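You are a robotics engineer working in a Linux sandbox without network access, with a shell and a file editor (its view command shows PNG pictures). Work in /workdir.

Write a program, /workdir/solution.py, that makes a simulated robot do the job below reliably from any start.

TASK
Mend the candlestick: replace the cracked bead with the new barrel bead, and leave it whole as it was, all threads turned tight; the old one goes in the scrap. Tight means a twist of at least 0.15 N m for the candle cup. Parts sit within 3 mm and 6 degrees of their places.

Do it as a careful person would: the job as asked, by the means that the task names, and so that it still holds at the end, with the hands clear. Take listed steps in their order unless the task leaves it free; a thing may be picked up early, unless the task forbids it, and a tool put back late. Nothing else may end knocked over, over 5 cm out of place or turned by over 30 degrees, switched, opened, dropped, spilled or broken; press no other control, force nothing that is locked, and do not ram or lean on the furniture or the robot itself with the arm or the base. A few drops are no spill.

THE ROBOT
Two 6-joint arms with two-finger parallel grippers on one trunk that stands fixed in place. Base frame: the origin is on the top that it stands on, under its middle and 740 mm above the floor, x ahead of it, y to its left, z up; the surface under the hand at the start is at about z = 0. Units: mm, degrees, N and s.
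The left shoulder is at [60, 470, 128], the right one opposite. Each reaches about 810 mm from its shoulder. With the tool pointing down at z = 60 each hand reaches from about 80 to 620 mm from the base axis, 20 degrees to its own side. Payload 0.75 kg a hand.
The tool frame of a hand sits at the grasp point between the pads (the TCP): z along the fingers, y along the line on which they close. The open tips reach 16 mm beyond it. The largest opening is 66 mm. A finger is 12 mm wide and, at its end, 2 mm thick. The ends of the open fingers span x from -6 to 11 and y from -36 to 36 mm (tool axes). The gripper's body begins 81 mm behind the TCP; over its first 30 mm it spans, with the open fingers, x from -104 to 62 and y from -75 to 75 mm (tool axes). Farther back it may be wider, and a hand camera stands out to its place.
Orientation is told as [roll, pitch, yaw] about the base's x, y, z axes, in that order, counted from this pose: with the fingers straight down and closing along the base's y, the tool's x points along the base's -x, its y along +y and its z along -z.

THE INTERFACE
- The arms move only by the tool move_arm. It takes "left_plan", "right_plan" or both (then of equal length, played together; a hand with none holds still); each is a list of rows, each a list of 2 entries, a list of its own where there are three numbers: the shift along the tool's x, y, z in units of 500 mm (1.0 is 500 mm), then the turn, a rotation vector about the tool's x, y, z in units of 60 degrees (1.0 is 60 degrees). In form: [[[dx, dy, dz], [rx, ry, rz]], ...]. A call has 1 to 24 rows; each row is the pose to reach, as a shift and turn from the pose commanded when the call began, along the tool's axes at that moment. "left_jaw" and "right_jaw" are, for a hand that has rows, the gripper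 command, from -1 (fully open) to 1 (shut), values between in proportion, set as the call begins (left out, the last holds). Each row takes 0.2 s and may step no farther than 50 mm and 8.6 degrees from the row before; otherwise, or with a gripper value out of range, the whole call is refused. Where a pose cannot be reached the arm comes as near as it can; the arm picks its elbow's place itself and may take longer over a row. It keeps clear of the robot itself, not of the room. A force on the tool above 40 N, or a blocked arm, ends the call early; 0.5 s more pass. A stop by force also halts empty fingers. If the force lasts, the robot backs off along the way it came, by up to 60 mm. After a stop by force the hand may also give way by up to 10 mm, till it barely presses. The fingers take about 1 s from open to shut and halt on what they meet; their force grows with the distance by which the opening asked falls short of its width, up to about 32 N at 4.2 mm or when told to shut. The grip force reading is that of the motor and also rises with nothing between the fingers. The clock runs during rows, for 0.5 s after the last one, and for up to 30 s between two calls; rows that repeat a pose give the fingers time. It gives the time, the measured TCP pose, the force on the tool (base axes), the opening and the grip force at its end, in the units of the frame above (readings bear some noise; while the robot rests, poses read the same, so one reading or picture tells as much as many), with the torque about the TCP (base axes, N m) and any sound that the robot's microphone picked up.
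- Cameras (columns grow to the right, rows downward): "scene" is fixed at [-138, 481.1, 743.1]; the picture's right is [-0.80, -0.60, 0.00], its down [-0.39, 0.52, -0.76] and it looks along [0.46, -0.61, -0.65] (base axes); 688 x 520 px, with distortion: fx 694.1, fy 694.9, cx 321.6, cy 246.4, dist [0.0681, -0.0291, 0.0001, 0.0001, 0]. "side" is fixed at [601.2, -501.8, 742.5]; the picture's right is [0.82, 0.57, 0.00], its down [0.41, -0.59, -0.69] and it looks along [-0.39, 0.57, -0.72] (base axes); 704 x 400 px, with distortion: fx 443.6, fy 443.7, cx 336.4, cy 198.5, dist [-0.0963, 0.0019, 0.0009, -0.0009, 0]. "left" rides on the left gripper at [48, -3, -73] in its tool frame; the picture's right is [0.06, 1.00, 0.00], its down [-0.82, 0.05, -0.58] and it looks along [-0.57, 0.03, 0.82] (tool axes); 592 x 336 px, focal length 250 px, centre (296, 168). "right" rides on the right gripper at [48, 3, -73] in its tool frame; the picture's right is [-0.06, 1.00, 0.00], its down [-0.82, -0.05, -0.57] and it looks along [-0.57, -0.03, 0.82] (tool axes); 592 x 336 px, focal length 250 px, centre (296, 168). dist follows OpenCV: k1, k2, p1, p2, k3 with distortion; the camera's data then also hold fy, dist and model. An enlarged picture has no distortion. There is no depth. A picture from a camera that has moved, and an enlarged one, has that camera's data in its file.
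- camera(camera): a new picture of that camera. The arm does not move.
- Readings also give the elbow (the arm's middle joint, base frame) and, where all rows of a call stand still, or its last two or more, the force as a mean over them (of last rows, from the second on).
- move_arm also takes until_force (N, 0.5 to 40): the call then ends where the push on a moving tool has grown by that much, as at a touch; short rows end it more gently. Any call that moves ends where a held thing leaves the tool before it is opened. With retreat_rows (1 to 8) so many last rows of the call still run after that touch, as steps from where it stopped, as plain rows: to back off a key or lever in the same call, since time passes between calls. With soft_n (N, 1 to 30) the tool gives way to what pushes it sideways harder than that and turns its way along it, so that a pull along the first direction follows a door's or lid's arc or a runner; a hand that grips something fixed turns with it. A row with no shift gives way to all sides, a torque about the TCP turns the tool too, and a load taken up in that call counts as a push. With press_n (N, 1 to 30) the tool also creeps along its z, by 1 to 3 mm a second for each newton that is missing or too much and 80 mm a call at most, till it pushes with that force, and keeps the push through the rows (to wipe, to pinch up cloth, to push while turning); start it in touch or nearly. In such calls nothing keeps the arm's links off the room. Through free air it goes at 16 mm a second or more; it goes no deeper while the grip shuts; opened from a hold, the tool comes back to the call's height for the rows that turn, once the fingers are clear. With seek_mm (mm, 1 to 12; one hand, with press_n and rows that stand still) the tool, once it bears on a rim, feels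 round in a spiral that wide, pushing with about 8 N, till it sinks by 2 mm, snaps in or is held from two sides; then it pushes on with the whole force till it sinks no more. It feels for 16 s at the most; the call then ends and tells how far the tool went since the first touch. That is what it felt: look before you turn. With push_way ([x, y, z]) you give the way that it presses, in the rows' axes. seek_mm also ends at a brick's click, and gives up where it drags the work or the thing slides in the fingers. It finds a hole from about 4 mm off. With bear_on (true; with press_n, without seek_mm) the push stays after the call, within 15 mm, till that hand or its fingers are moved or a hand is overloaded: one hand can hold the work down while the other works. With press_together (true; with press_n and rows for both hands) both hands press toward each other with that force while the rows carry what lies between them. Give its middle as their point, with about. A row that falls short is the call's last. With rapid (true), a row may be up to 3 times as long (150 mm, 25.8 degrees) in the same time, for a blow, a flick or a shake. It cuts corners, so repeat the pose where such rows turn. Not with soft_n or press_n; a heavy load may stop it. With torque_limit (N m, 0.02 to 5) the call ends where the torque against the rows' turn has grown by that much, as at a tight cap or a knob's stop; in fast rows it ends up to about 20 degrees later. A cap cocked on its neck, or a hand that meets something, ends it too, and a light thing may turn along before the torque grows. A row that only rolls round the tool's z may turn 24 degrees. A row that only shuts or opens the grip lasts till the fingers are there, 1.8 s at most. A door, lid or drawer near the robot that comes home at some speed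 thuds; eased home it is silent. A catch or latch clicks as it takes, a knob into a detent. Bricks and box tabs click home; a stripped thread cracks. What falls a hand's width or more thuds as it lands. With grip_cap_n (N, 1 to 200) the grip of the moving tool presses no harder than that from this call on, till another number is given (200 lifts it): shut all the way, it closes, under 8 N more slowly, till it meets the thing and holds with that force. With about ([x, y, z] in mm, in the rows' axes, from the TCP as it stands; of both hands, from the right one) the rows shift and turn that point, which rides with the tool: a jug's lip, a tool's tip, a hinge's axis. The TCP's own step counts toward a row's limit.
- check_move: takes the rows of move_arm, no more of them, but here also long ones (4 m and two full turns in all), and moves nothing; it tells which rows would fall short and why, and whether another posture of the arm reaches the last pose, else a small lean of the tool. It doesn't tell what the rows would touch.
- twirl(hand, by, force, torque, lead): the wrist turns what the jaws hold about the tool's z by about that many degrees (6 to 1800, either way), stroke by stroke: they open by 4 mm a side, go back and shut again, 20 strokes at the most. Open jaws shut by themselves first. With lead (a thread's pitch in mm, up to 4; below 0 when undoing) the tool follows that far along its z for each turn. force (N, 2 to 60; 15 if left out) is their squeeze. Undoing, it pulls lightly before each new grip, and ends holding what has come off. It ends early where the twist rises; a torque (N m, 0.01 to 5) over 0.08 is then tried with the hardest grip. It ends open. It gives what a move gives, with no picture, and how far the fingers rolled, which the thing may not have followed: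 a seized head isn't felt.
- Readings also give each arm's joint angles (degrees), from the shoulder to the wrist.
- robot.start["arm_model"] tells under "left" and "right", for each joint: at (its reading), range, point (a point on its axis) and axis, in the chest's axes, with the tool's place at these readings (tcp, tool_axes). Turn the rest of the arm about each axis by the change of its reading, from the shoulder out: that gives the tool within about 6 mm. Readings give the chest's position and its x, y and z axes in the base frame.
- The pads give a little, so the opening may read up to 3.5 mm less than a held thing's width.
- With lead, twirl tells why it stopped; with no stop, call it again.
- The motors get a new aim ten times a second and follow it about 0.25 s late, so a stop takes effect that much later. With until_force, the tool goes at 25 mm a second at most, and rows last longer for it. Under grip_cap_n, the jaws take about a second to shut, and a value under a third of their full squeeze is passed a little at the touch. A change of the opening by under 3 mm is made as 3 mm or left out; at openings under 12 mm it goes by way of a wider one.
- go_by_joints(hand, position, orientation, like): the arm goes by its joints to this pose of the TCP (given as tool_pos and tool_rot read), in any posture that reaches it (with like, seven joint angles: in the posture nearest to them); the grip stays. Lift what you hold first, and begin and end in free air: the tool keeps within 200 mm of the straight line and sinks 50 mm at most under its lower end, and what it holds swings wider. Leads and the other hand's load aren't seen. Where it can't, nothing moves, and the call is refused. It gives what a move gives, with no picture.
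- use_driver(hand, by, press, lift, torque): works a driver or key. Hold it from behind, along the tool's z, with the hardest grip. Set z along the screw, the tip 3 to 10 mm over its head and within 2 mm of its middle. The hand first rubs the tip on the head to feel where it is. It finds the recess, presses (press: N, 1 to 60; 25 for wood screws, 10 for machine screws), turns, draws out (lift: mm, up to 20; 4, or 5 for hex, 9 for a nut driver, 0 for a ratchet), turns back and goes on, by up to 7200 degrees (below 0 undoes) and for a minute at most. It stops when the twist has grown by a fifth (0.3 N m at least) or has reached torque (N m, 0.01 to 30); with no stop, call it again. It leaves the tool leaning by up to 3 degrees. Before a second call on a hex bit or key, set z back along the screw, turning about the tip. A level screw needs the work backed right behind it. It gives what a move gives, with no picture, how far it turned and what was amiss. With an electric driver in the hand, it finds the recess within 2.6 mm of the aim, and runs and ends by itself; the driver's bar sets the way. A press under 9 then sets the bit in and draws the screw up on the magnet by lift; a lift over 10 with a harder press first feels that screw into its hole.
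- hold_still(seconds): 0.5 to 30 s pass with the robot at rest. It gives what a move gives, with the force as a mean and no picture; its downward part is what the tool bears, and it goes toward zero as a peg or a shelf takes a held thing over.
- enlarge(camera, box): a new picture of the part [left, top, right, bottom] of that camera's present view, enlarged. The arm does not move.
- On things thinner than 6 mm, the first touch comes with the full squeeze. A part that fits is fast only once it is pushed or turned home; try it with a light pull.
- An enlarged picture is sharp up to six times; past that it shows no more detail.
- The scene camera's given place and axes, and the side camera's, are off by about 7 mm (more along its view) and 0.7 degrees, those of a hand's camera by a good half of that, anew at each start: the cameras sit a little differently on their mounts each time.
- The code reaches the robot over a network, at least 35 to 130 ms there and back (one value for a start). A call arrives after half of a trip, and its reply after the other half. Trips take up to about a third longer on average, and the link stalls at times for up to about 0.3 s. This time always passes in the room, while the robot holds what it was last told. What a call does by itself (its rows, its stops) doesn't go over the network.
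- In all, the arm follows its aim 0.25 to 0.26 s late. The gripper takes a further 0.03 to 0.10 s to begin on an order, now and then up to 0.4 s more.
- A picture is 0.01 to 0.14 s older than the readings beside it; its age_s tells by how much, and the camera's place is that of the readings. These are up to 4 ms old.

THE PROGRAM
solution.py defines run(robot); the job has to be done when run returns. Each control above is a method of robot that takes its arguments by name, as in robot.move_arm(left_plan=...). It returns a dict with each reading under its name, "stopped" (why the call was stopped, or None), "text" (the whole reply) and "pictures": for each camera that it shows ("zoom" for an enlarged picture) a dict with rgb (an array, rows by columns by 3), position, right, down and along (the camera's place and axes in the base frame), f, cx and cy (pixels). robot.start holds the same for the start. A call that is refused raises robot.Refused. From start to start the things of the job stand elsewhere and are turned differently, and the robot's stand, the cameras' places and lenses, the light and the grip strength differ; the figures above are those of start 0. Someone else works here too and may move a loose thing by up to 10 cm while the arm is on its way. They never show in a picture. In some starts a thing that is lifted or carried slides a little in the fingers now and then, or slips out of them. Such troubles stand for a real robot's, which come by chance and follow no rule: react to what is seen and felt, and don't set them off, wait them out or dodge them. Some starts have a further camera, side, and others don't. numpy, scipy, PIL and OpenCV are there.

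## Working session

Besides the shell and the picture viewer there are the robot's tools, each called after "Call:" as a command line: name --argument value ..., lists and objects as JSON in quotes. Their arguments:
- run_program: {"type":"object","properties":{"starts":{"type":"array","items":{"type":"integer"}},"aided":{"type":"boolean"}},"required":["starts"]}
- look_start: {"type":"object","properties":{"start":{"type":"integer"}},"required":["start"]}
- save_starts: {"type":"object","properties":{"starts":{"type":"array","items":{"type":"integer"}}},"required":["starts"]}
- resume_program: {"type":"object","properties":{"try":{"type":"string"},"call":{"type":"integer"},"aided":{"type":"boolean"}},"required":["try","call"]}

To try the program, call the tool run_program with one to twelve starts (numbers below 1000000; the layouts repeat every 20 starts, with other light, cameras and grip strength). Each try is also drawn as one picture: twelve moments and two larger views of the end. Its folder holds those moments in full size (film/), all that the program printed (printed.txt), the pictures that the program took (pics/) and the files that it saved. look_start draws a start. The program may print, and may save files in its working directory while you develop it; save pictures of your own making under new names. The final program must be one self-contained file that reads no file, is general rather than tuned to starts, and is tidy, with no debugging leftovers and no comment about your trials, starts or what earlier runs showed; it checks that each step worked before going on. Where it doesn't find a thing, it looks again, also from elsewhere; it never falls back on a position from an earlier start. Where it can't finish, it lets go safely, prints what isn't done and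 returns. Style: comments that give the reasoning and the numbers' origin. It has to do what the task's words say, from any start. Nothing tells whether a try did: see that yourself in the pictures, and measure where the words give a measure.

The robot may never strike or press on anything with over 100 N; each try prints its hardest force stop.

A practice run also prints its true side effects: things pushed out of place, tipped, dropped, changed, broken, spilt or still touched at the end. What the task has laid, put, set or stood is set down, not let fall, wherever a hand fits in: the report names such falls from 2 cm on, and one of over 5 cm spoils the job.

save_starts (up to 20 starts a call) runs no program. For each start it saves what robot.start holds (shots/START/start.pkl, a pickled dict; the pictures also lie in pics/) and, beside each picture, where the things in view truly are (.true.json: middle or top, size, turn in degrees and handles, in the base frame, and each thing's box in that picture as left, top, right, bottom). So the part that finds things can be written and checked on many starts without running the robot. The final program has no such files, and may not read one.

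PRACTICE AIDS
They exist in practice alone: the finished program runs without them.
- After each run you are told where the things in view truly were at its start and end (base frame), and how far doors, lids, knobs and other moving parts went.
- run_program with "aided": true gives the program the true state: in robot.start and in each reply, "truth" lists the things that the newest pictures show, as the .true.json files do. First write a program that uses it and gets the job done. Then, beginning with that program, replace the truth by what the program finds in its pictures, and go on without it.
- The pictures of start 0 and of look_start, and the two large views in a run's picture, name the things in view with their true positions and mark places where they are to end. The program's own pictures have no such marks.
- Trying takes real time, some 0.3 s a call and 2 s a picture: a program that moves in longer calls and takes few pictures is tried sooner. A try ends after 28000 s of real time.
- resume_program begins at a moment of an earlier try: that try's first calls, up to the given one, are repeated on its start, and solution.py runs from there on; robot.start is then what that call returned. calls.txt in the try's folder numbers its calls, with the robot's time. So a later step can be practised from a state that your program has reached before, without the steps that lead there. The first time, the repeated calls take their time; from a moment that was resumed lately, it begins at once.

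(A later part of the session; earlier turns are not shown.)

Call:
run_program --starts '[125,126,127,128,129,130,131,132,133,134,135,136]'

```text
start 125: the program ran to its end; ended at 719 s after 481 calls; force stops 0; side effects: none; picture: runs/052_start125/film.png
truly, at the start (base frame, mm): green ball bead middle [355.0, -90.0, 46.0], turned -90.0 degrees; brass spacer middle [355.0, -90.0, 68.0], turned -90.0 degrees; barrel bead middle [278.0, 110.0, 15.0], turned -115.0 degrees; brass spacer middle [355.0, -90.0, 110.0], turned -90.0 degrees; orange ball bead middle [355.0, -90.0, 129.0], turned -90.0 degrees; purple cone bead middle [355.0, -90.0, 153.0], turned -90.0 degrees; drip pan middle [355.0, -90.0, 170.0], turned -90.0 degrees; candle cup middle [355.0, -90.0, 188.0], turned -90.0 degrees; cracked bead middle [355.0, -90.0, 89.0], turned -90.0 degrees; scrap top [415.0, 110.0, 4.0], turned -90.0 degrees; candlestick foot middle [355.0, -90.0, 88.0], turned -90.0 degrees; scrap tray middle [415.0, 110.0, 11.0], turned -90.0 degrees; bead board middle [350.0, -305.0, 3.0], turned -90.0 degrees; leaflet middle [601.0, -39.0, 133.0], turned -92.0 degrees
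truly, at the end (base frame, mm): green ball bead middle [355.0, -90.0, 46.0], turned -90.0 degrees; brass spacer middle [355.0, -90.0, 68.0], turned -90.0 degrees; barrel bead middle [355.0, -90.0, 89.0], turned -145.0 degrees; brass spacer middle [355.0, -90.0, 110.0], turned -92.0 degrees; orange ball bead middle [356.0, -90.0, 129.0], turned -94.0 degrees; purple cone bead middle [355.0, -89.0, 153.0], turned -92.0 degrees; drip pan middle [355.0, -90.0, 170.0], turned -92.0 degrees; candle cup middle [355.0, -90.0, 188.0], turned -137.0 degrees; cracked bead middle [417.0, 110.0, 19.0], turned -7.0 degrees; scrap top [415.0, 110.0, 4.0], turned -90.0 degrees; oval stone middle [243.0, 452.0, 14.0], turned -112.0 degrees; bead board middle [350.0, -304.0, 3.0], turned -90.0 degrees; square stone middle [303.0, 452.0, 13.0], turned -101.0 degrees; square stone middle [243.0, 510.0, 13.0], turned -73.0 degrees; stone board middle [273.0, 510.0, 3.0], turned -90.0 degrees; round stone middle [303.0, 510.0, 14.0], turned -90.0 degrees
Setback in "put on the new bead": the new bead is not where it was
The candlestick is mended.

start 126: the program ran to its end; ended at 617 s after 431 calls; force stops 0; side effects: none; picture: runs/052_start126/film.png
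truly, at the start (base frame, mm): green ball bead middle [355.0, -90.0, 46.0], turned -90.0 degrees; brass spacer middle [355.0, -90.0, 68.0], turned -90.0 degrees; barrel bead middle [446.0, -115.0, 15.0], turned -84.0 degrees; brass spacer middle [355.0, -90.0, 110.0], turned -90.0 degrees; orange ball bead middle [355.0, -90.0, 129.0], turned -90.0 degrees; purple cone bead middle [355.0, -90.0, 153.0], turned -90.0 degrees; drip pan middle [355.0, -90.0, 170.0], turned -90.0 degrees; candle cup middle [355.0, -90.0, 188.0], turned -90.0 degrees; cracked bead middle [355.0, -90.0, 89.0], turned -90.0 degrees; scrap top [325.0, 150.0, 4.0], turned 43.0 degrees; scrap tray middle [325.0, 150.0, 11.0], turned 43.0 degrees; bead board middle [350.0, -305.0, 3.0], turned -90.0 degrees; candlestick foot middle [355.0, -90.0, 88.0], turned -90.0 degrees; leaflet middle [601.0, -87.0, 133.0], turned -94.0 degrees
truly, at the end (base frame, mm): green ball bead middle [355.0, -90.0, 46.0], turned -90.0 degrees; brass spacer middle [355.0, -90.0, 68.0], turned -90.0 degrees; barrel bead middle [356.0, -90.0, 89.0], turned -95.0 degrees; brass spacer middle [355.0, -90.0, 110.0], turned -95.0 degrees; orange ball bead middle [355.0, -90.0, 129.0], turned -91.0 degrees; purple cone bead middle [356.0, -90.0, 153.0], turned -91.0 degrees; drip pan middle [356.0, -90.0, 170.0], turned -92.0 degrees; candle cup middle [355.0, -90.0, 188.0], turned -117.0 degrees; cracked bead middle [330.0, 148.0, 19.0], turned -106.0 degrees; scrap top [325.0, 150.0, 4.0], turned 42.0 degrees; bead board middle [350.0, -305.0, 3.0], turned -90.0 degrees; square stone middle [303.0, 452.0, 13.0], turned -101.0 degrees; scrap tray middle [325.0, 150.0, 11.0], turned 42.0 degrees; stone board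 middle [273.0, 510.0, 3.0], turned -90.0 degrees; round stone middle [303.0, 510.0, 14.0], turned -90.0 degrees; candlestick foot middle [355.0, -90.0, 88.0], turned -90.0 degrees
The candlestick is mended.

start 127: the program ran to its end; ended at 740 s after 493 calls; force stops 0; side effects: none; picture: runs/052_start127/film.png
truly, at the start (base frame, mm): green ball bead middle [355.0, -140.0, 46.0], turned -90.0 degrees; brass spacer middle [355.0, -140.0, 68.0], turned -90.0 degrees; barrel bead middle [204.0, 17.0, 15.0], turned -54.0 degrees; brass spacer middle [355.0, -140.0, 110.0], turned -90.0 degrees; orange ball bead middle [355.0, -140.0, 129.0], turned -90.0 degrees; purple cone bead middle [355.0, -140.0, 153.0], turned -90.0 degrees; drip pan middle [355.0, -140.0, 170.0], turned -90.0 degrees; candle cup middle [355.0, -140.0, 188.0], turned -90.0 degrees; cracked bead middle [355.0, -140.0, 89.0], turned -90.0 degrees; scrap top [415.0, 60.0, 4.0], turned -90.0 degrees; candlestick foot middle [355.0, -140.0, 88.0], turned -90.0 degrees; round stone middle [303.0, 460.0, 14.0], turned -90.0 degrees; square stone middle [243.0, 460.0, 13.0], turned -73.0 degrees; square stone middle [303.0, 402.0, 13.0], turned -101.0 degrees; stone board middle [273.0, 460.0, 3.0], turned -90.0 degrees; oval stone middle [243.0, 402.0, 14.0], turned -112.0 degrees
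truly, at the end (base frame, mm): green ball bead middle [355.0, -140.0, 46.0], turned -90.0 degrees; brass spacer middle [355.0, -140.0, 68.0], turned -90.0 degrees; barrel bead middle [356.0, -140.0, 89.0], turned -80.0 degrees; brass spacer middle [356.0, -139.0, 110.0], turned -91.0 degrees; orange ball bead middle [356.0, -139.0, 129.0], turned -130.0 degrees; purple cone bead middle [356.0, -139.0, 153.0], turned -91.0 degrees; drip pan middle [355.0, -139.0, 170.0], turned -91.0 degrees; candle cup middle [355.0, -140.0, 188.0], turned -142.0 degrees; cracked bead middle [418.0, 57.0, 19.0], turned -122.0 degrees; scrap top [415.0, 60.0, 4.0], turned -90.0 degrees; oval stone middle [243.0, 402.0, 14.0], turned -112.0 degrees; square stone middle [303.0, 402.0, 13.0], turned -101.0 degrees; square stone middle [243.0, 460.0, 13.0], turned -73.0 degrees; bead board middle [350.0, -355.0, 3.0], turned -90.0 degrees; stone board middle [273.0, 460.0, 3.0], turned -90.0 degrees; round stone middle [303.0, 460.0, 14.0], turned -90.0 degrees
Setback in "put on the orange bead": the right arm was stopped: stopped in row 5 (right hand): the held thing left the tool; the commanded pose is now the measured one
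The candlestick is mended.

start 128: the program ran to its end; ended at 917 s after 603 calls; force stops 0; side effects: none; picture: runs/052_start128/film.png
truly, at the start (base frame, mm): green ball bead middle [355.0, -90.0, 46.0], turned -90.0 degrees; brass spacer middle [355.0, -90.0, 68.0], turned -90.0 degrees; barrel bead middle [413.0, 24.0, 15.0], turned -178.0 degrees; brass spacer middle [355.0, -90.0, 110.0], turned -90.0 degrees; orange ball bead middle [355.0, -90.0, 129.0], turned -90.0 degrees; purple cone bead middle [355.0, -90.0, 153.0], turned -90.0 degrees; drip pan middle [355.0, -90.0, 170.0], turned -90.0 degrees; candle cup middle [355.0, -90.0, 188.0], turned -90.0 degrees; cracked bead middle [355.0, -90.0, 89.0], turned -90.0 degrees; scrap top [244.0, 80.0, 4.0], turned 93.0 degrees; scrap tray middle [244.0, 80.0, 11.0], turned 93.0 degrees; candlestick foot middle [355.0, -90.0, 88.0], turned -90.0 degrees; bead board middle [350.0, -305.0, 3.0], turned -90.0 degrees; leaflet middle [590.0, -26.0, 133.0], turned -88.0 degrees
truly, at the end (base frame, mm): green ball bead middle [355.0, -91.0, 46.0], turned -91.0 degrees; brass spacer middle [355.0, -91.0, 68.0], turned -91.0 degrees; barrel bead middle [355.0, -90.0, 89.0], turned -141.0 degrees; brass spacer middle [355.0, -90.0, 110.0], turned -94.0 degrees; orange ball bead middle [355.0, -90.0, 129.0], turned -22.0 degrees; purple cone bead middle [355.0, -90.0, 153.0], turned -92.0 degrees; drip pan middle [356.0, -90.0, 170.0], turned -92.0 degrees; candle cup middle [355.0, -91.0, 188.0], turned -122.0 degrees; cracked bead middle [248.0, 78.0, 19.0], turned -131.0 degrees; scrap top [244.0, 80.0, 4.0], turned 93.0 degrees; oval stone middle [243.0, 452.0, 14.0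], turned -112.0 degrees; bead board middle [350.0, -305.0, 3.0], turned -90.0 degrees; square stone middle [303.0, 452.0, 13.0], turned -101.0 degrees; square stone middle [243.0, 510.0, 13.0], turned -73.0 degrees; stone board middle [273.0, 510.0, 3.0], turned -90.0 degrees; round stone middle [303.0, 510.0, 14.0], turned -90.0 degrees
Setback in "put on the spacer": the spacer is not where it was
Setback in "put on the spacer": the spacer is out of reach
Setback in "put on the spacer": the spacer is not where it was
Setback in "put on the candle cup": the candle cup is not where it was
The candlestick is mended.

start 129: the program ran to its end; ended at 625 s after 430 calls; force stops 0; side effects: none; picture: runs/052_start129/film.png
truly, at the start (base frame, mm): green ball bead middle [305.0, -90.0, 46.0], turned -90.0 degrees; brass spacer middle [305.0, -90.0, 68.0], turned -90.0 degrees; barrel bead middle [202.0, 162.0, 15.0], turned 70.0 degrees; brass spacer middle [305.0, -90.0, 110.0], turned -90.0 degrees; orange ball bead middle [305.0, -90.0, 129.0], turned -90.0 degrees; purple cone bead middle [305.0, -90.0, 153.0], turned -90.0 degrees; drip pan middle [305.0, -90.0, 170.0], turned -90.0 degrees; candle cup middle [305.0, -90.0, 188.0], turned -90.0 degrees; cracked bead middle [305.0, -90.0, 89.0], turned -90.0 degrees; scrap top [365.0, 110.0, 4.0], turned -90.0 degrees; candlestick foot middle [305.0, -90.0, 88.0], turned -90.0 degrees; scrap tray middle [365.0, 110.0, 11.0], turned -90.0 degrees; leaflet middle [552.0, -106.0, 133.0], turned -87.0 degrees; bead board middle [300.0, -305.0, 3.0], turned -90.0 degrees
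truly, at the end (base frame, mm): green ball bead middle [305.0, -90.0, 46.0], turned -90.0 degrees; brass spacer middle [305.0, -90.0, 68.0], turned -90.0 degrees; barrel bead middle [305.0, -90.0, 89.0], turned 48.0 degrees; brass spacer middle [305.0, -90.0, 110.0], turned -90.0 degrees; orange ball bead middle [305.0, -90.0, 129.0], turned -92.0 degrees; purple cone bead middle [305.0, -89.0, 153.0], turned -91.0 degrees; drip pan middle [305.0, -90.0, 170.0], turned -91.0 degrees; candle cup middle [305.0, -90.0, 188.0], turned -133.0 degrees; cracked bead middle [365.0, 104.0, 19.0], turned -135.0 degrees; scrap top [365.0, 110.0, 4.0], turned -90.0 degrees; bead board middle [300.0, -305.0, 3.0], turned -90.0 degrees; square stone middle [253.0, 452.0, 13.0], turned -101.0 degrees; stone board middle [223.0, 510.0, 3.0], turned -90.0 degrees; candlestick foot middle [305.0, -90.0, 88.0], turned -90.0 degrees; scrap tray middle [365.0, 110.0, 11.0], turned -90.0 degrees; jewel box lid middle [375.0, 510.0, 23.0], turned -90.0 degrees
The candlestick is mended.

start 130: the program ran to its end; ended at 617 s after 437 calls; force stops 0; side effects: none; picture: runs/052_start130/film.png
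truly, at the start (base frame, mm): green ball bead middle [355.0, -140.0, 46.0], turned -90.0 degrees; brass spacer middle [355.0, -140.0, 68.0], turned -90.0 degrees; barrel bead middle [222.0, -88.0, 15.0], turned -7.0 degrees; brass spacer middle [355.0, -140.0, 110.0], turned -90.0 degrees; orange ball bead middle [355.0, -140.0, 129.0], turned -90.0 degrees; purple cone bead middle [355.0, -140.0, 153.0], turned -90.0 degrees; drip pan middle [355.0, -140.0, 170.0], turned -90.0 degrees; candle cup middle [355.0, -140.0, 188.0], turned -90.0 degrees; cracked bead middle [355.0, -140.0, 89.0], turned -90.0 degrees; scrap top [415.0, 60.0, 4.0], turned -90.0 degrees; round stone middle [303.0, 460.0, 14.0], turned -90.0 degrees; candlestick foot middle [355.0, -140.0, 88.0], turned -90.0 degrees; square stone middle [243.0, 460.0, 13.0], turned -73.0 degrees; square stone middle [303.0, 402.0, 13.0], turned -101.0 degrees; stone board middle [273.0, 460.0, 3.0], turned -90.0 degrees; oval stone middle [243.0, 402.0, 14.0], turned -112.0 degrees
truly, at the end (base frame, mm): green ball bead middle [355.0, -140.0, 46.0], turned -90.0 degrees; brass spacer middle [355.0, -140.0, 68.0], turned -90.0 degrees; barrel bead middle [356.0, -139.0, 89.0], turned -27.0 degrees; brass spacer middle [356.0, -139.0, 110.0], turned -91.0 degrees; orange ball bead middle [356.0, -140.0, 129.0], turned -91.0 degrees; purple cone bead middle [356.0, -139.0, 153.0], turned -91.0 degrees; drip pan middle [355.0, -139.0, 170.0], turned -91.0 degrees; candle cup middle [355.0, -140.0, 188.0], turned -123.0 degrees; cracked bead middle [413.0, 60.0, 19.0], turned -141.0 degrees; scrap top [415.0, 60.0, 4.0], turned -90.0 degrees; oval stone middle [243.0, 402.0, 14.0], turned -112.0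 degrees; square stone middle [303.0, 402.0, 13.0], turned -101.0 degrees; bead board middle [350.0, -355.0, 3.0], turned -90.0 degrees; stone board middle [273.0, 460.0, 3.0], turned -90.0 degrees; round stone middle [303.0, 460.0, 14.0], turned -90.0 degrees; candlestick foot middle [355.0, -140.0, 88.0], turned -90.0 degrees
The candlestick is mended.

start 131: the program ran to its end; ended at 1056 s after 638 calls; force stops 0; side effects: none; picture: runs/052_start131/film.png
truly, at the start (base frame, mm): green ball bead middle [355.0, 10.0, 46.0], turned -90.0 degrees; brass spacer middle [355.0, 10.0, 68.0], turned -90.0 degrees; barrel bead middle [331.0, 137.0, 15.0], turned 151.0 degrees; brass spacer middle [355.0, 10.0, 110.0], turned -90.0 degrees; orange ball bead middle [355.0, 10.0, 129.0], turned -90.0 degrees; purple cone bead middle [355.0, 10.0, 153.0], turned -90.0 degrees; drip pan middle [355.0, 10.0, 170.0], turned -90.0 degrees; candle cup middle [355.0, 10.0, 188.0], turned -90.0 degrees; cracked bead middle [355.0, 10.0, 89.0], turned -90.0 degrees; scrap top [190.0, 149.0, 4.0], turned -78.0 degrees; candlestick foot middle [355.0, 10.0, 88.0], turned -90.0 degrees; scrap tray middle [190.0, 149.0, 11.0], turned -78.0 degrees; bead board middle [350.0, -205.0, 3.0], turned -90.0 degrees; leaflet middle [594.0, 31.0, 133.0], turned -93.0 degrees; square stone middle [303.0, 552.0, 13.0], turned -101.0 degrees; oval stone middle [243.0, 552.0, 14.0], turned -112.0 degrees
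truly, at the end (base frame, mm): green ball bead middle [356.0, 12.0, 46.0], turned -90.0 degrees; brass spacer middle [356.0, 12.0, 68.0], turned -90.0 degrees; barrel bead middle [356.0, 12.0, 89.0], turned 160.0 degrees; brass spacer middle [356.0, 12.0, 110.0], turned -101.0 degrees; orange ball bead middle [357.0, 12.0, 129.0], turned -91.0 degrees; purple cone bead middle [357.0, 12.0, 153.0], turned -92.0 degrees; drip pan middle [357.0, 12.0, 170.0], turned -92.0 degrees; candle cup middle [356.0, 12.0, 188.0], turned 137.0 degrees; cracked bead middle [193.0, 150.0, 19.0], turned -129.0 degrees; scrap top [190.0, 149.0, 4.0], turned -78.0 degrees; scrap tray middle [190.0, 149.0, 11.0], turned -78.0 degrees; bead board middle [350.0, -205.0, 3.0], turned -90.0 degrees; oval stone middle [243.0, 552.0, 14.0], turned -112.0 degrees; square stone middle [303.0, 552.0, 13.0], turned -101.0 degrees; stone board middle [273.0, 610.0, 3.0], turned -90.0 degrees; candlestick foot middle [356.0, 12.0, 88.0], turned -90.0 degrees
Setback in "put on the spacer": the spacer is not where it was
The candlestick is mended.

start 132: the program ran to its end; ended at 649 s after 440 calls; force stops 0; side effects: none; picture: runs/052_start132/film.png
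truly, at the start (base frame, mm): green ball bead middle [355.0, -90.0, 46.0], turned -90.0 degrees; brass spacer middle [355.0, -90.0, 68.0], turned -90.0 degrees; barrel bead middle [321.0, 113.0, 15.0], turned -103.0 degrees; brass spacer middle [355.0, -90.0, 110.0], turned -90.0 degrees; orange ball bead middle [355.0, -90.0, 129.0], turned -90.0 degrees; purple cone bead middle [355.0, -90.0, 153.0], turned -90.0 degrees; drip pan middle [355.0, -90.0, 170.0], turned -90.0 degrees; candle cup middle [355.0, -90.0, 188.0], turned -90.0 degrees; cracked bead middle [355.0, -90.0, 89.0], turned -90.0 degrees; scrap top [415.0, 110.0, 4.0], turned -90.0 degrees; candlestick foot middle [355.0, -90.0, 88.0], turned -90.0 degrees; bead board middle [350.0, -305.0, 3.0], turned -90.0 degrees; scrap tray middle [415.0, 110.0, 11.0], turned -90.0 degrees; leaflet middle [604.0, -127.0, 133.0], turned -87.0 degrees
truly, at the end (base frame, mm): green ball bead middle [356.0, -93.0, 46.0], turned -93.0 degrees; brass spacer middle [356.0, -93.0, 68.0], turned -94.0 degrees; barrel bead middle [357.0, -92.0, 89.0], turned -79.0 degrees; brass spacer middle [357.0, -92.0, 110.0], turned -96.0 degrees; orange ball bead middle [357.0, -92.0, 129.0], turned -95.0 degrees; purple cone bead middle [357.0, -92.0, 153.0], turned -95.0 degrees; drip pan middle [356.0, -92.0, 170.0], turned -95.0 degrees; candle cup middle [356.0, -93.0, 188.0], turned -126.0 degrees; cracked bead middle [410.0, 109.0, 19.0], turned -115.0 degrees; scrap top [415.0, 110.0, 4.0], turned -90.0 degrees; oval stone middle [243.0, 452.0, 14.0], turned -112.0 degrees; bead board middle [350.0, -305.0, 3.0], turned -90.0 degrees; square stone middle [303.0, 452.0, 13.0], turned -101.0 degrees; square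 stone middle [243.0, 510.0, 13.0], turned -73.0 degrees; stone board middle [273.0, 510.0, 3.0], turned -90.0 degrees; round stone middle [303.0, 510.0, 14.0], turned -90.0 degrees
The candlestick is mended.

start 133: the program ran to its end; ended at 634 s after 444 calls; force stops 0; side effects: none; picture: runs/052_start133/film.png
truly, at the start (base frame, mm): green ball bead middle [355.0, -90.0, 46.0], turned -90.0 degrees; brass spacer middle [355.0, -90.0, 68.0], turned -90.0 degrees; barrel bead middle [264.0, -100.0, 15.0], turned -124.0 degrees; brass spacer middle [355.0, -90.0, 110.0], turned -90.0 degrees; orange ball bead middle [355.0, -90.0, 129.0], turned -90.0 degrees; purple cone bead middle [355.0, -90.0, 153.0], turned -90.0 degrees; drip pan middle [355.0, -90.0, 170.0], turned -90.0 degrees; candle cup middle [355.0, -90.0, 188.0], turned -90.0 degrees; cracked bead middle [355.0, -90.0, 89.0], turned -90.0 degrees; scrap top [196.0, 71.0, 4.0], turned -94.0 degrees; scrap tray middle [196.0, 71.0, 11.0], turned -94.0 degrees; candlestick foot middle [355.0, -90.0, 88.0], turned -90.0 degrees; bead board middle [350.0, -305.0, 3.0], turned -90.0 degrees; leaflet middle [600.0, -56.0, 133.0], turned -87.0 degrees
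truly, at the end (base frame, mm): green ball bead middle [357.0, -93.0, 46.0], turned -94.0 degrees; brass spacer middle [357.0, -93.0, 68.0], turned -94.0 degrees; barrel bead middle [357.0, -93.0, 89.0], turned -98.0 degrees; brass spacer middle [357.0, -93.0, 110.0], turned -97.0 degrees; orange ball bead middle [357.0, -93.0, 129.0], turned -96.0 degrees; purple cone bead middle [357.0, -93.0, 153.0], turned -99.0 degrees; drip pan middle [358.0, -93.0, 170.0], turned -96.0 degrees; candle cup middle [357.0, -93.0, 188.0], turned -135.0 degrees; cracked bead middle [189.0, 68.0, 19.0], turned -126.0 degrees; scrap top [196.0, 71.0, 4.0], turned -94.0 degrees; oval stone middle [243.0, 452.0, 14.0], turned -112.0 degrees; bead board middle [350.0, -305.0, 3.0], turned -90.0 degrees; square stone middle [303.0, 452.0, 13.0], turned -101.0 degrees; square stone middle [243.0, 510.0, 13.0], turned -73.0 degrees; scrap tray middle [196.0, 71.0, 11.0], turned -94.0 degrees; stone board middle [273.0, 510.0, 3.0], turned -90.0 degrees
The candlestick is mended.

start 134: the program ran to its end; ended at 958 s after 604 calls; force stops 0; side effects: none; picture: runs/052_start134/film.png
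truly, at the start (base frame, mm): green ball bead middle [355.0, 10.0, 46.0], turned -90.0 degrees; brass spacer middle [355.0, 10.0, 68.0], turned -90.0 degrees; barrel bead middle [221.0, 190.0, 15.0], turned 93.0 degrees; brass spacer middle [355.0, 10.0, 110.0], turned -90.0 degrees; orange ball bead middle [355.0, 10.0, 129.0], turned -90.0 degrees; purple cone bead middle [355.0, 10.0, 153.0], turned -90.0 degrees; drip pan middle [355.0, 10.0, 170.0], turned -90.0 degrees; candle cup middle [355.0, 10.0, 188.0], turned -90.0 degrees; cracked bead middle [355.0, 10.0, 89.0], turned -90.0 degrees; scrap top [386.0, 175.0, 4.0], turned 178.0 degrees; candlestick foot middle [355.0, 10.0, 88.0], turned -90.0 degrees; scrap tray middle [386.0, 175.0, 11.0], turned 178.0 degrees; bead board middle [350.0, -205.0, 3.0], turned -90.0 degrees; leaflet middle [592.0, 15.0, 133.0], turned -90.0 degrees; square stone middle [303.0, 552.0, 13.0], turned -101.0 degrees; oval stone middle [243.0, 552.0, 14.0], turned -112.0 degrees
truly, at the end (base frame, mm): green ball bead middle [359.0, 11.0, 46.0], turned -87.0 degrees; brass spacer middle [359.0, 11.0, 68.0], turned -87.0 degrees; barrel bead middle [359.0, 11.0, 89.0], turned 73.0 degrees; brass spacer middle [359.0, 11.0, 110.0], turned -88.0 degrees; orange ball bead middle [359.0, 11.0, 129.0], turned -90.0 degrees; purple cone bead middle [359.0, 11.0, 153.0], turned -90.0 degrees; drip pan middle [359.0, 12.0, 170.0], turned -89.0 degrees; candle cup middle [359.0, 11.0, 188.0], turned -147.0 degrees; cracked bead middle [384.0, 175.0, 19.0], turned -84.0 degrees; scrap top [386.0, 175.0, 4.0], turned 178.0 degrees; bead board middle [350.0, -205.0, 3.0], turned -90.0 degrees; scrap tray middle [386.0, 175.0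, 11.0], turned 178.0 degrees; oval stone middle [243.0, 552.0, 14.0], turned -112.0 degrees; square stone middle [303.0, 552.0, 13.0], turned -101.0 degrees; square stone middle [243.0, 610.0, 13.0], turned -73.0 degrees; stone board middle [273.0, 610.0, 3.0], turned -90.0 degrees
Setback in "put the cracked bead in the scrap": the cracked bead is not where it was
The candlestick is mended.

start 135: the program ran to its end; ended at 604 s after 434 calls; force stops 0; side effects: none; picture: runs/052_start135/film.png
truly, at the start (base frame, mm): green ball bead middle [355.0, -140.0, 46.0], turned -90.0 degrees; brass spacer middle [355.0, -140.0, 68.0], turned -90.0 degrees; barrel bead middle [219.0, 74.0, 15.0], turned 5.0 degrees; brass spacer middle [355.0, -140.0, 110.0], turned -90.0 degrees; orange ball bead middle [355.0, -140.0, 129.0], turned -90.0 degrees; purple cone bead middle [355.0, -140.0, 153.0], turned -90.0 degrees; drip pan middle [355.0, -140.0, 170.0], turned -90.0 degrees; candle cup middle [355.0, -140.0, 188.0], turned -90.0 degrees; cracked bead middle [355.0, -140.0, 89.0], turned -90.0 degrees; scrap top [325.0, 106.0, 4.0], turned 8.0 degrees; candlestick foot middle [355.0, -140.0, 88.0], turned -90.0 degrees; round stone middle [303.0, 460.0, 14.0], turned -90.0 degrees; square stone middle [243.0, 460.0, 13.0], turned -73.0 degrees; square stone middle [303.0, 402.0, 13.0], turned -101.0 degrees; stone board middle [273.0, 460.0, 3.0], turned -90.0 degrees; oval stone middle [243.0, 402.0, 14.0], turned -112.0 degrees
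truly, at the end (base frame, mm): green ball bead middle [355.0, -140.0, 46.0], turned -91.0 degrees; brass spacer middle [355.0, -140.0, 68.0], turned -91.0 degrees; barrel bead middle [356.0, -140.0, 89.0], turned -21.0 degrees; brass spacer middle [356.0, -140.0, 110.0], turned -92.0 degrees; orange ball bead middle [356.0, -140.0, 129.0], turned -92.0 degrees; purple cone bead middle [356.0, -140.0, 153.0], turned -92.0 degrees; drip pan middle [355.0, -140.0, 170.0], turned -92.0 degrees; candle cup middle [355.0, -140.0, 188.0], turned -128.0 degrees; cracked bead middle [324.0, 103.0, 19.0], turned -33.0 degrees; scrap top [325.0, 106.0, 4.0], turned 8.0 degrees; oval stone middle [243.0, 402.0, 14.0], turned -112.0 degrees; square stone middle [303.0, 402.0, 13.0], turned -101.0 degrees; square stone middle [243.0, 460.0, 13.0], turned -73.0 degrees; bead board middle [350.0, -355.0, 3.0], turned -90.0 degrees; stone board middle [273.0, 460.0, 3.0], turned -90.0 degrees; round stone middle [303.0, 460.0, 14.0], turned -90.0 degrees
The candlestick is mended.

start 136: the program ran to its end; ended at 720 s after 493 calls; force stops 0; side effects: none; picture: runs/052_start136/film.png
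truly, at the start (base frame, mm): green ball bead middle [305.0, -140.0, 46.0], turned -90.0 degrees; brass spacer middle [305.0, -140.0, 68.0], turned -90.0 degrees; barrel bead middle [374.0, -94.0, 15.0], turned 59.0 degrees; brass spacer middle [305.0, -140.0, 110.0], turned -90.0 degrees; orange ball bead middle [305.0, -140.0, 129.0], turned -90.0 degrees; purple cone bead middle [305.0, -140.0, 153.0], turned -90.0 degrees; drip pan middle [305.0, -140.0, 170.0], turned -90.0 degrees; candle cup middle [305.0, -140.0, 188.0], turned -90.0 degrees; cracked bead middle [305.0, -140.0, 89.0], turned -90.0 degrees; scrap top [198.0, 12.0, 4.0], turned 171.0 degrees; bead board middle [300.0, -355.0, 3.0], turned -90.0 degrees; round stone middle [253.0, 460.0, 14.0], turned -90.0 degrees; square stone middle [253.0, 402.0, 13.0], turned -101.0 degrees; jewel box lid middle [375.0, 460.0, 23.0], turned -90.0 degrees; square stone middle [193.0, 460.0, 13.0], turned -73.0 degrees; stone board middle [223.0, 460.0, 3.0], turned -90.0 degrees
truly, at the end (base frame, mm): green ball bead middle [305.0, -140.0, 46.0], turned -90.0 degrees; brass spacer middle [305.0, -140.0, 68.0], turned -90.0 degrees; barrel bead middle [305.0, -139.0, 89.0], turned -91.0 degrees; brass spacer middle [305.0, -139.0, 110.0], turned -101.0 degrees; orange ball bead middle [306.0, -139.0, 129.0], turned -91.0 degrees; purple cone bead middle [306.0, -139.0, 153.0], turned -91.0 degrees; drip pan middle [306.0, -139.0, 170.0], turned -92.0 degrees; candle cup middle [305.0, -140.0, 188.0], turned -151.0 degrees; cracked bead middle [198.0, 7.0, 19.0], turned -70.0 degrees; scrap top [198.0, 12.0, 4.0], turned 170.0 degrees; oval stone middle [193.0, 402.0, 14.0], turned -112.0 degrees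; bead board middle [300.0, -355.0, 3.0], turned -90.0 degrees; square stone middle [253.0, 402.0, 13.0], turned -101.0 degrees; square stone middle [193.0, 460.0, 13.0], turned -73.0 degrees; round stone middle [253.0, 460.0, 14.0], turned -90.0 degrees; candlestick foot middle [305.0, -140.0, 88.0], turned -90.0 degrees
Setback in "put on the spacer": the spacer is not where it was
The candlestick is mended.
```

```bash
cd /workdir; ls; ls runs | sed 's/_start.*//' | uniq -c | tr '\n' ' '; grep -l "candle cup'" runs/*/log.txt 2>/dev/null | head -20; tail -75 runs/052_start131/calls.txt | awk '{printf "%s:%s:%s ",$1,$2,substr($4,1,3)}'
```

```text
__pycache__
bad
e.py
e_old1.py
ed.py
ev.py
fin.py
final_037.py
final_038.py
final_041.py
final_050.py
final_052.py
fit005.pkl
fit005b.pkl
kin.py
lg.sh
lib0.py
mk.sh
mont.py
pics
runs
sc.sh
shots
solution.py
src
src_051
src_bak_021
src_bak_027
src_bak_032
src_bak_036
src_bak_042
src_bak_048
src_bak_050
src_old
start0
t1.py
t10.py
t11.py
t12.py
t13.py
t14.py
t15.py
t16.py
t17.py
t18.py
t19.py
t2.py
t20.py
t21.py
t22.py
t23.py
t24.py
t25.py
t26.py
t27.py
t28.py
t29.py
t3.py
t30.py
t31.py
t32.py
t33.py
t34.py
t35.py
t36.py
t37.py
t4.py
t40.py
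t41.py
t42.py
t5.py
t5b.py
t6.py
t7.py
t8.py
tl.py
tplan.py
v
vis0.py
      1 002       1 003       1 004       3 005       1 006       1 007       1 008       1 009       1 010       1 011       1 012       1 013       1 014       1 015       1 016       2 017       1 018       2 019       1 020       3 021       1 022       1 023       1 024       1 025       4 026       6 027       1 028       1 029       1 030       1 031       1 032       1 033       8 034       1 035       1 036       6 037      12 039       5 040      12 041      12 042       1 043       1 045       1 046       1 047       3 048       2 049      12 050      12 051      12 052 runs/029_start36/log.txt
564:968.1:mov 565:971.1:mov 566:973.3:mov 567:973.5:enl 568:973.6:enl 569:973.8:enl 570:973.9:enl 571:977.5:mov 572:977.7:enl 573:979.6:mov 574:981.2:mov 575:982.5:mov 576:984.1:mov 577:986.0:mov 578:986.1:enl 579:986.2:enl 580:987.9:mov 581:989.1:mov 582:990.4:mov 583:991.6:mov 584:992.9:mov 585:994.2:mov 586:995.0:mov 587:996.9:mov 588:999.7:mov 589:999.9:enl 590:1000.0:enl 591:1001.7:mov 592:1002.9:mov 593:1004.1:mov 594:1005.4:mov 595:1006.7:mov 596:1007.9:mov 597:1008.8:mov 598:1010.8:mov 599:1013.7:mov 600:1013.8:enl 601:1014.0:enl 602:1015.5:mov 603:1016.7:mov 604:1018.0:mov 605:1019.2:mov 606:1020.5:mov 607:1021.7:mov 608:1022.6:mov 609:1024.7:mov 610:1027.5:mov 611:1027.6:enl 612:1027.8:enl 613:1029.5:mov 614:1030.8:mov 615:1032.0:mov 616:1033.3:mov 617:1034.5:mov 618:1035.8:mov 619:1036.7:mov 620:1038.6:mov 621:1040.4:mov 622:1042.7:mov 623:1042.8:enl 624:1042.9:enl 625:1043.1:enl 626:1043.2:enl 627:1047.3:mov 628:1047.5:enl 629:1050.2:mov 630:1050.5:enl 631:1050.7:enl 632:1050.8:enl 633:1051.1:enl 634:1051.2:enl 635:1051.4:enl 636:1052.2:mov 637:1055.1:mov 638:1056.0:mov 
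```

View /workdir/runs/052_start131/film.png

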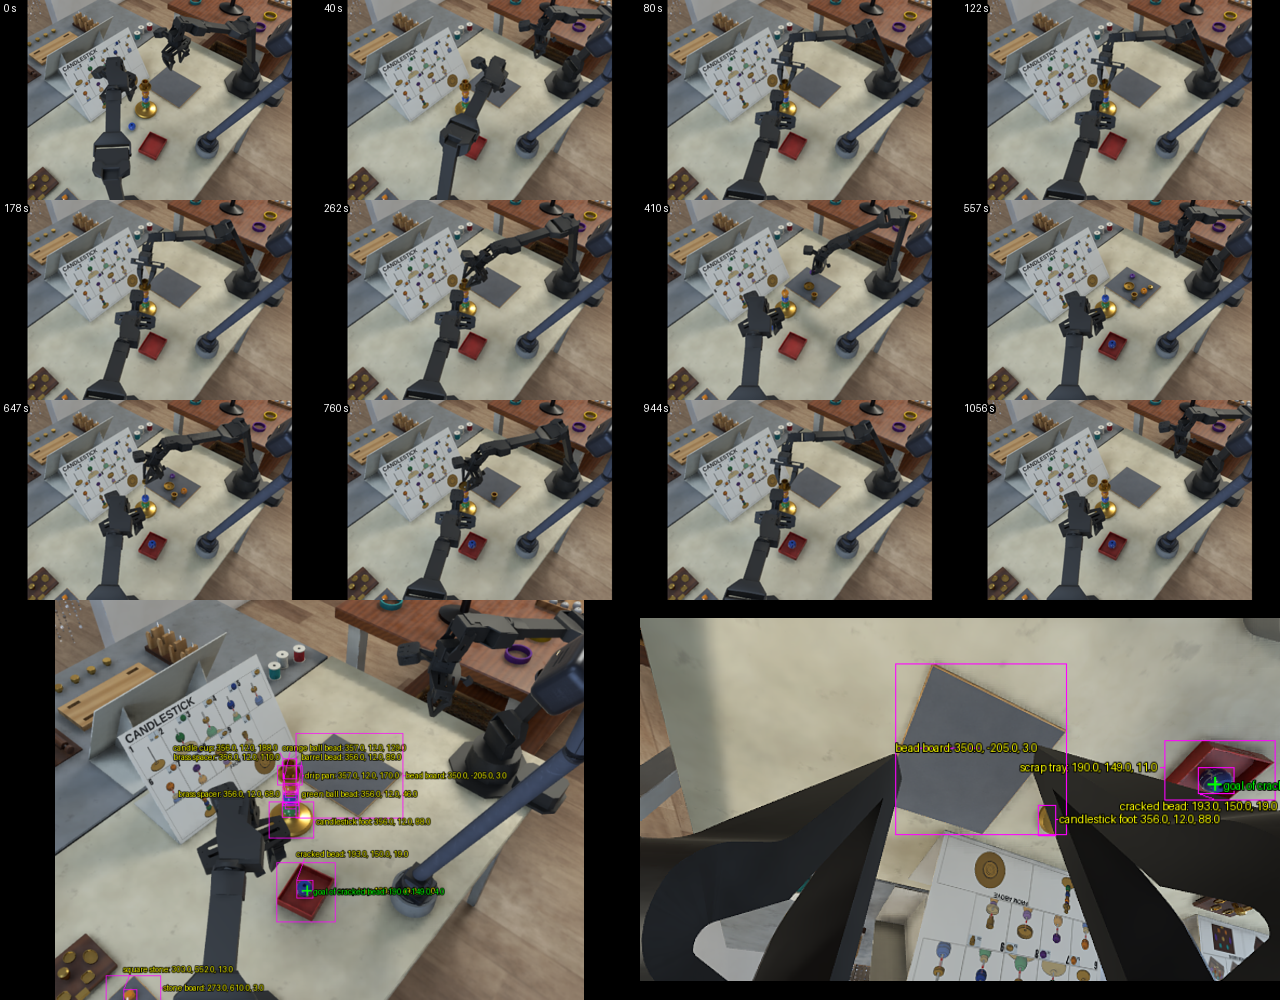

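```bash
cd /workdir && for s in 131 134; do echo == $s; tail -190 runs/052_start$s/calls.txt | awk '{c=substr($4,1,1); printf "%s%.1f ",c,$2-p; p=$2}'; echo; done; for r in runs/0[345]*_start*/log.txt; do if grep -q "lean [1-9]" $r && grep -q '\] twist' $r; then l=$(grep '\] lean ' $r | tail -1 | cut -d']' -f2); echo "$r $l"; fi; done | grep -v ' lean 0 '
```

```text
== 131
m763.5 m2.4 e0.2 e0.1 m4.0 m5.1 e0.1 m2.0 m1.6 m1.4 m2.2 e0.2 m3.8 m3.3 m1.0 e0.1 e0.2 m1.9 m1.3 m1.8 e0.1 e0.2 m2.5 e0.2 e0.1 m2.0 m1.9 e0.1 e0.2 m2.2 e0.1 e0.2 m2.2 e0.1 m2.0 m1.2 m1.7 m1.2 m1.3 m2.8 e0.2 e0.1 m2.4 m4.7 m0.8 m1.7 m4.6 e0.2 e0.1 m2.2 m4.6 m0.9 m1.4 m4.7 e0.1 e0.2 m2.2 m4.7 m0.8 m1.5 m4.8 e0.1 e0.1 m2.0 m4.7 m0.8 m1.2 m4.7 e0.2 e0.1 m2.0 m4.7 m0.9 m1.0 m4.7 e0.1 e0.2 m2.1 m4.6 m0.9 m1.2 m4.7 e0.1 e0.2 m2.1 m4.7 m0.8 m1.1 m4.8 e0.2 e0.1 m2.3 m4.8 m0.8 m1.1 m4.6 e0.2 e0.1 m2.3 m4.7 m0.8 m1.4 m4.7 e0.2 e0.1 m2.1 m4.7 m1.0 m1.6 m4.7 e0.2 e0.1 m2.1 m4.7 m0.8 m1.5 m3.0 m2.2 e0.2 e0.1 e0.2 e0.1 m3.6 e0.2 m1.9 m1.6 m1.3 m1.6 m1.9 e0.1 e0.1 m1.7 m1.2 m1.3 m1.2 m1.3 m1.3 m0.8 m1.9 m2.8 e0.2 e0.1 m1.7 m1.2 m1.2 m1.3 m1.3 m1.2 m0.9 m2.0 m2.9 e0.1 e0.2 m1.5 m1.2 m1.3 m1.2 m1.3 m1.2 m0.9 m2.1 m2.8 e0.1 e0.2 m1.7 m1.3 m1.2 m1.3 m1.2 m1.3 m0.9 m1.9 m1.8 m2.3 e0.1 e0.1 e0.2 e0.1 m4.1 e0.2 m2.7 e0.3 e0.2 e0.1 e0.3 e0.1 e0.2 m0.8 m2.9 m0.9 
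== 134
m689.9 e0.1 m3.6 e0.1 e0.1 m1.8 m2.0 e0.1 e0.1 m1.7 m0.9 m2.4 e0.1 e0.0 m6.9 m2.1 e0.1 m1.9 m1.6 m1.1 m2.2 e0.1 m4.0 e0.1 e0.0 m2.0 m1.7 e0.1 e0.1 m1.4 e0.1 e0.0 m2.2 e0.1 m1.9 m1.6 m2.8 e0.0 e0.1 m1.6 m2.0 m4.6 m0.7 m1.0 m4.7 e0.1 e0.1 m1.5 m1.2 m1.2 m1.7 m4.6 m0.8 m1.0 m4.6 e0.0 e0.1 m1.5 m1.2 m1.8 m4.6 m0.8 m0.9 m4.6 e0.1 e0.1 m2.0 m4.6 m0.8 m1.0 m4.6 e0.0 e0.1 m1.4 m1.6 m4.6 m0.7 m1.2 m4.6 e0.1 e0.0 m2.1 m4.6 m0.7 m1.0 m4.6 e0.1 e0.0 m2.1 m4.6 m0.7 m1.0 m4.6 e0.1 e0.0 m1.9 m4.6 m0.7 m1.0 m4.6 e0.1 e0.0 m2.3 m4.5 m0.8 m1.0 m4.6 e0.0 e0.1 m2.0 m4.6 m0.8 m1.2 m4.6 e0.0 e0.1 m2.1 m4.6 m0.7 m1.0 m2.8 m2.2 e0.0 e0.1 e0.1 e0.1 m3.0 e0.1 m1.8 m1.6 m1.1 m1.2 m1.8 e0.0 e0.1 m1.5 m1.2 m1.2 m1.2 m1.2 m1.1 m0.8 m1.0 m2.7 e0.1 e0.1 m1.5 m1.2 m1.2 m1.1 m1.2 m1.3 m0.7 m1.0 m2.8 e0.1 e0.0 m1.7 m1.3 m1.1 m1.2 m1.2 m1.2 m0.7 m1.2 m2.8 e0.1 e0.0 m1.6 m1.1 m0.8 m1.0 m1.4 m2.2 e0.0 e0.1 e0.1 e0.0 m4.4 e0.0 m2.8 e0.1 e0.1 e0.0 e0.5 e0.1 e0.1 m0.8 m2.0 m0.7 
runs/033_start36/log.txt      mv r [ 189.1 -302.7  279.8
runs/034_start41/log.txt      mv r [ 199.6 -310.4  280.1
runs/034_start43/log.txt      mv r [ 194.8 -295.3  279.5
runs/034_start47/log.txt      mv r [ 193.3 -293.9  282.1
runs/034_start48/log.txt      mv r [ 195.0 -301.3  279.8
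runs/034_start52/log.txt      mv r [ 183.4 -309.7  281.0
runs/034_start54/log.txt      mv r [ 189.0 -296.8  283.9
runs/034_start55/log.txt      mv r [ 185.5 -301.9  281.5
runs/040_start68/log.txt      mv r [ 194.3 -302.8  279.4
runs/040_start72/log.txt      mv r [ 188.0 -307.1  282.5
runs/040_start74/log.txt      mv r [ 187.6 -296.4  283.1
runs/040_start80/log.txt      mv r [ 196.1 -301.6  280.5
runs/040_start84/log.txt      mv r [ 189.2 -306.8  280.0
runs/048_start214/log.txt      mv r [ 186.2 -299.3  280.6
runs/048_start92/log.txt      mv r [ 186.1 -307.5  279.7
runs/048_start94/log.txt      mv r [ 189.8 -295.6  282.2
runs/051_start105/log.txt      mv r [ 192.2 -298.0  281.5
runs/051_start106/log.txt      mv r [ 194.8 -302.3  280.0
runs/051_start107/log.txt      mv r [ 194.4 -294.5  281.2
runs/051_start108/log.txt      mv r [ 193.4 -302.2  280.7
runs/051_start109/log.txt      mv r [ 197.9 -302.8  281.8
runs/051_start114/log.txt      mv r [ 186.1 -296.0  282.3
runs/051_start117/log.txt      mv r [ 195.4 -303.6  280.6
runs/051_start118/log.txt      mv r [ 187.2 -302.3  280.2
runs/051_start119/log.txt      mv r [ 192.2 -298.5  280.9
runs/051_start120/log.txt      mv r [ 198.4 -300.2  278.7
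runs/051_start124/log.txt      mv r [ 186.9 -307.4  280.3
```

```bash
cd /workdir && grep "candle cup'\|e cup'" runs/029_start36/log.txt | cut -c1-160 | head -40; grep -l "truth \[(" runs/*/log.txt | tr '\n' ' '
```

```text
[205 336] truth [('candle cup', [377.0, -290.0, 21.0], 90)]
runs/015_start9/log.txt runs/016_start9/log.txt runs/018_start3/log.txt runs/020_start4/log.txt runs/022_start1/log.txt runs/023_start1/log.txt runs/024_start9/log.txt runs/025_start1/log.txt runs/029_start36/log.txt runs/033_start36/log.txt runs/040_start68/log.txt runs/040_start72/log.txt runs/040_start74/log.txt runs/040_start80/log.txt runs/040_start84/log.txt runs/045_start100/log.txt runs/046_start100/log.txt runs/047_start100/log.txt 
```

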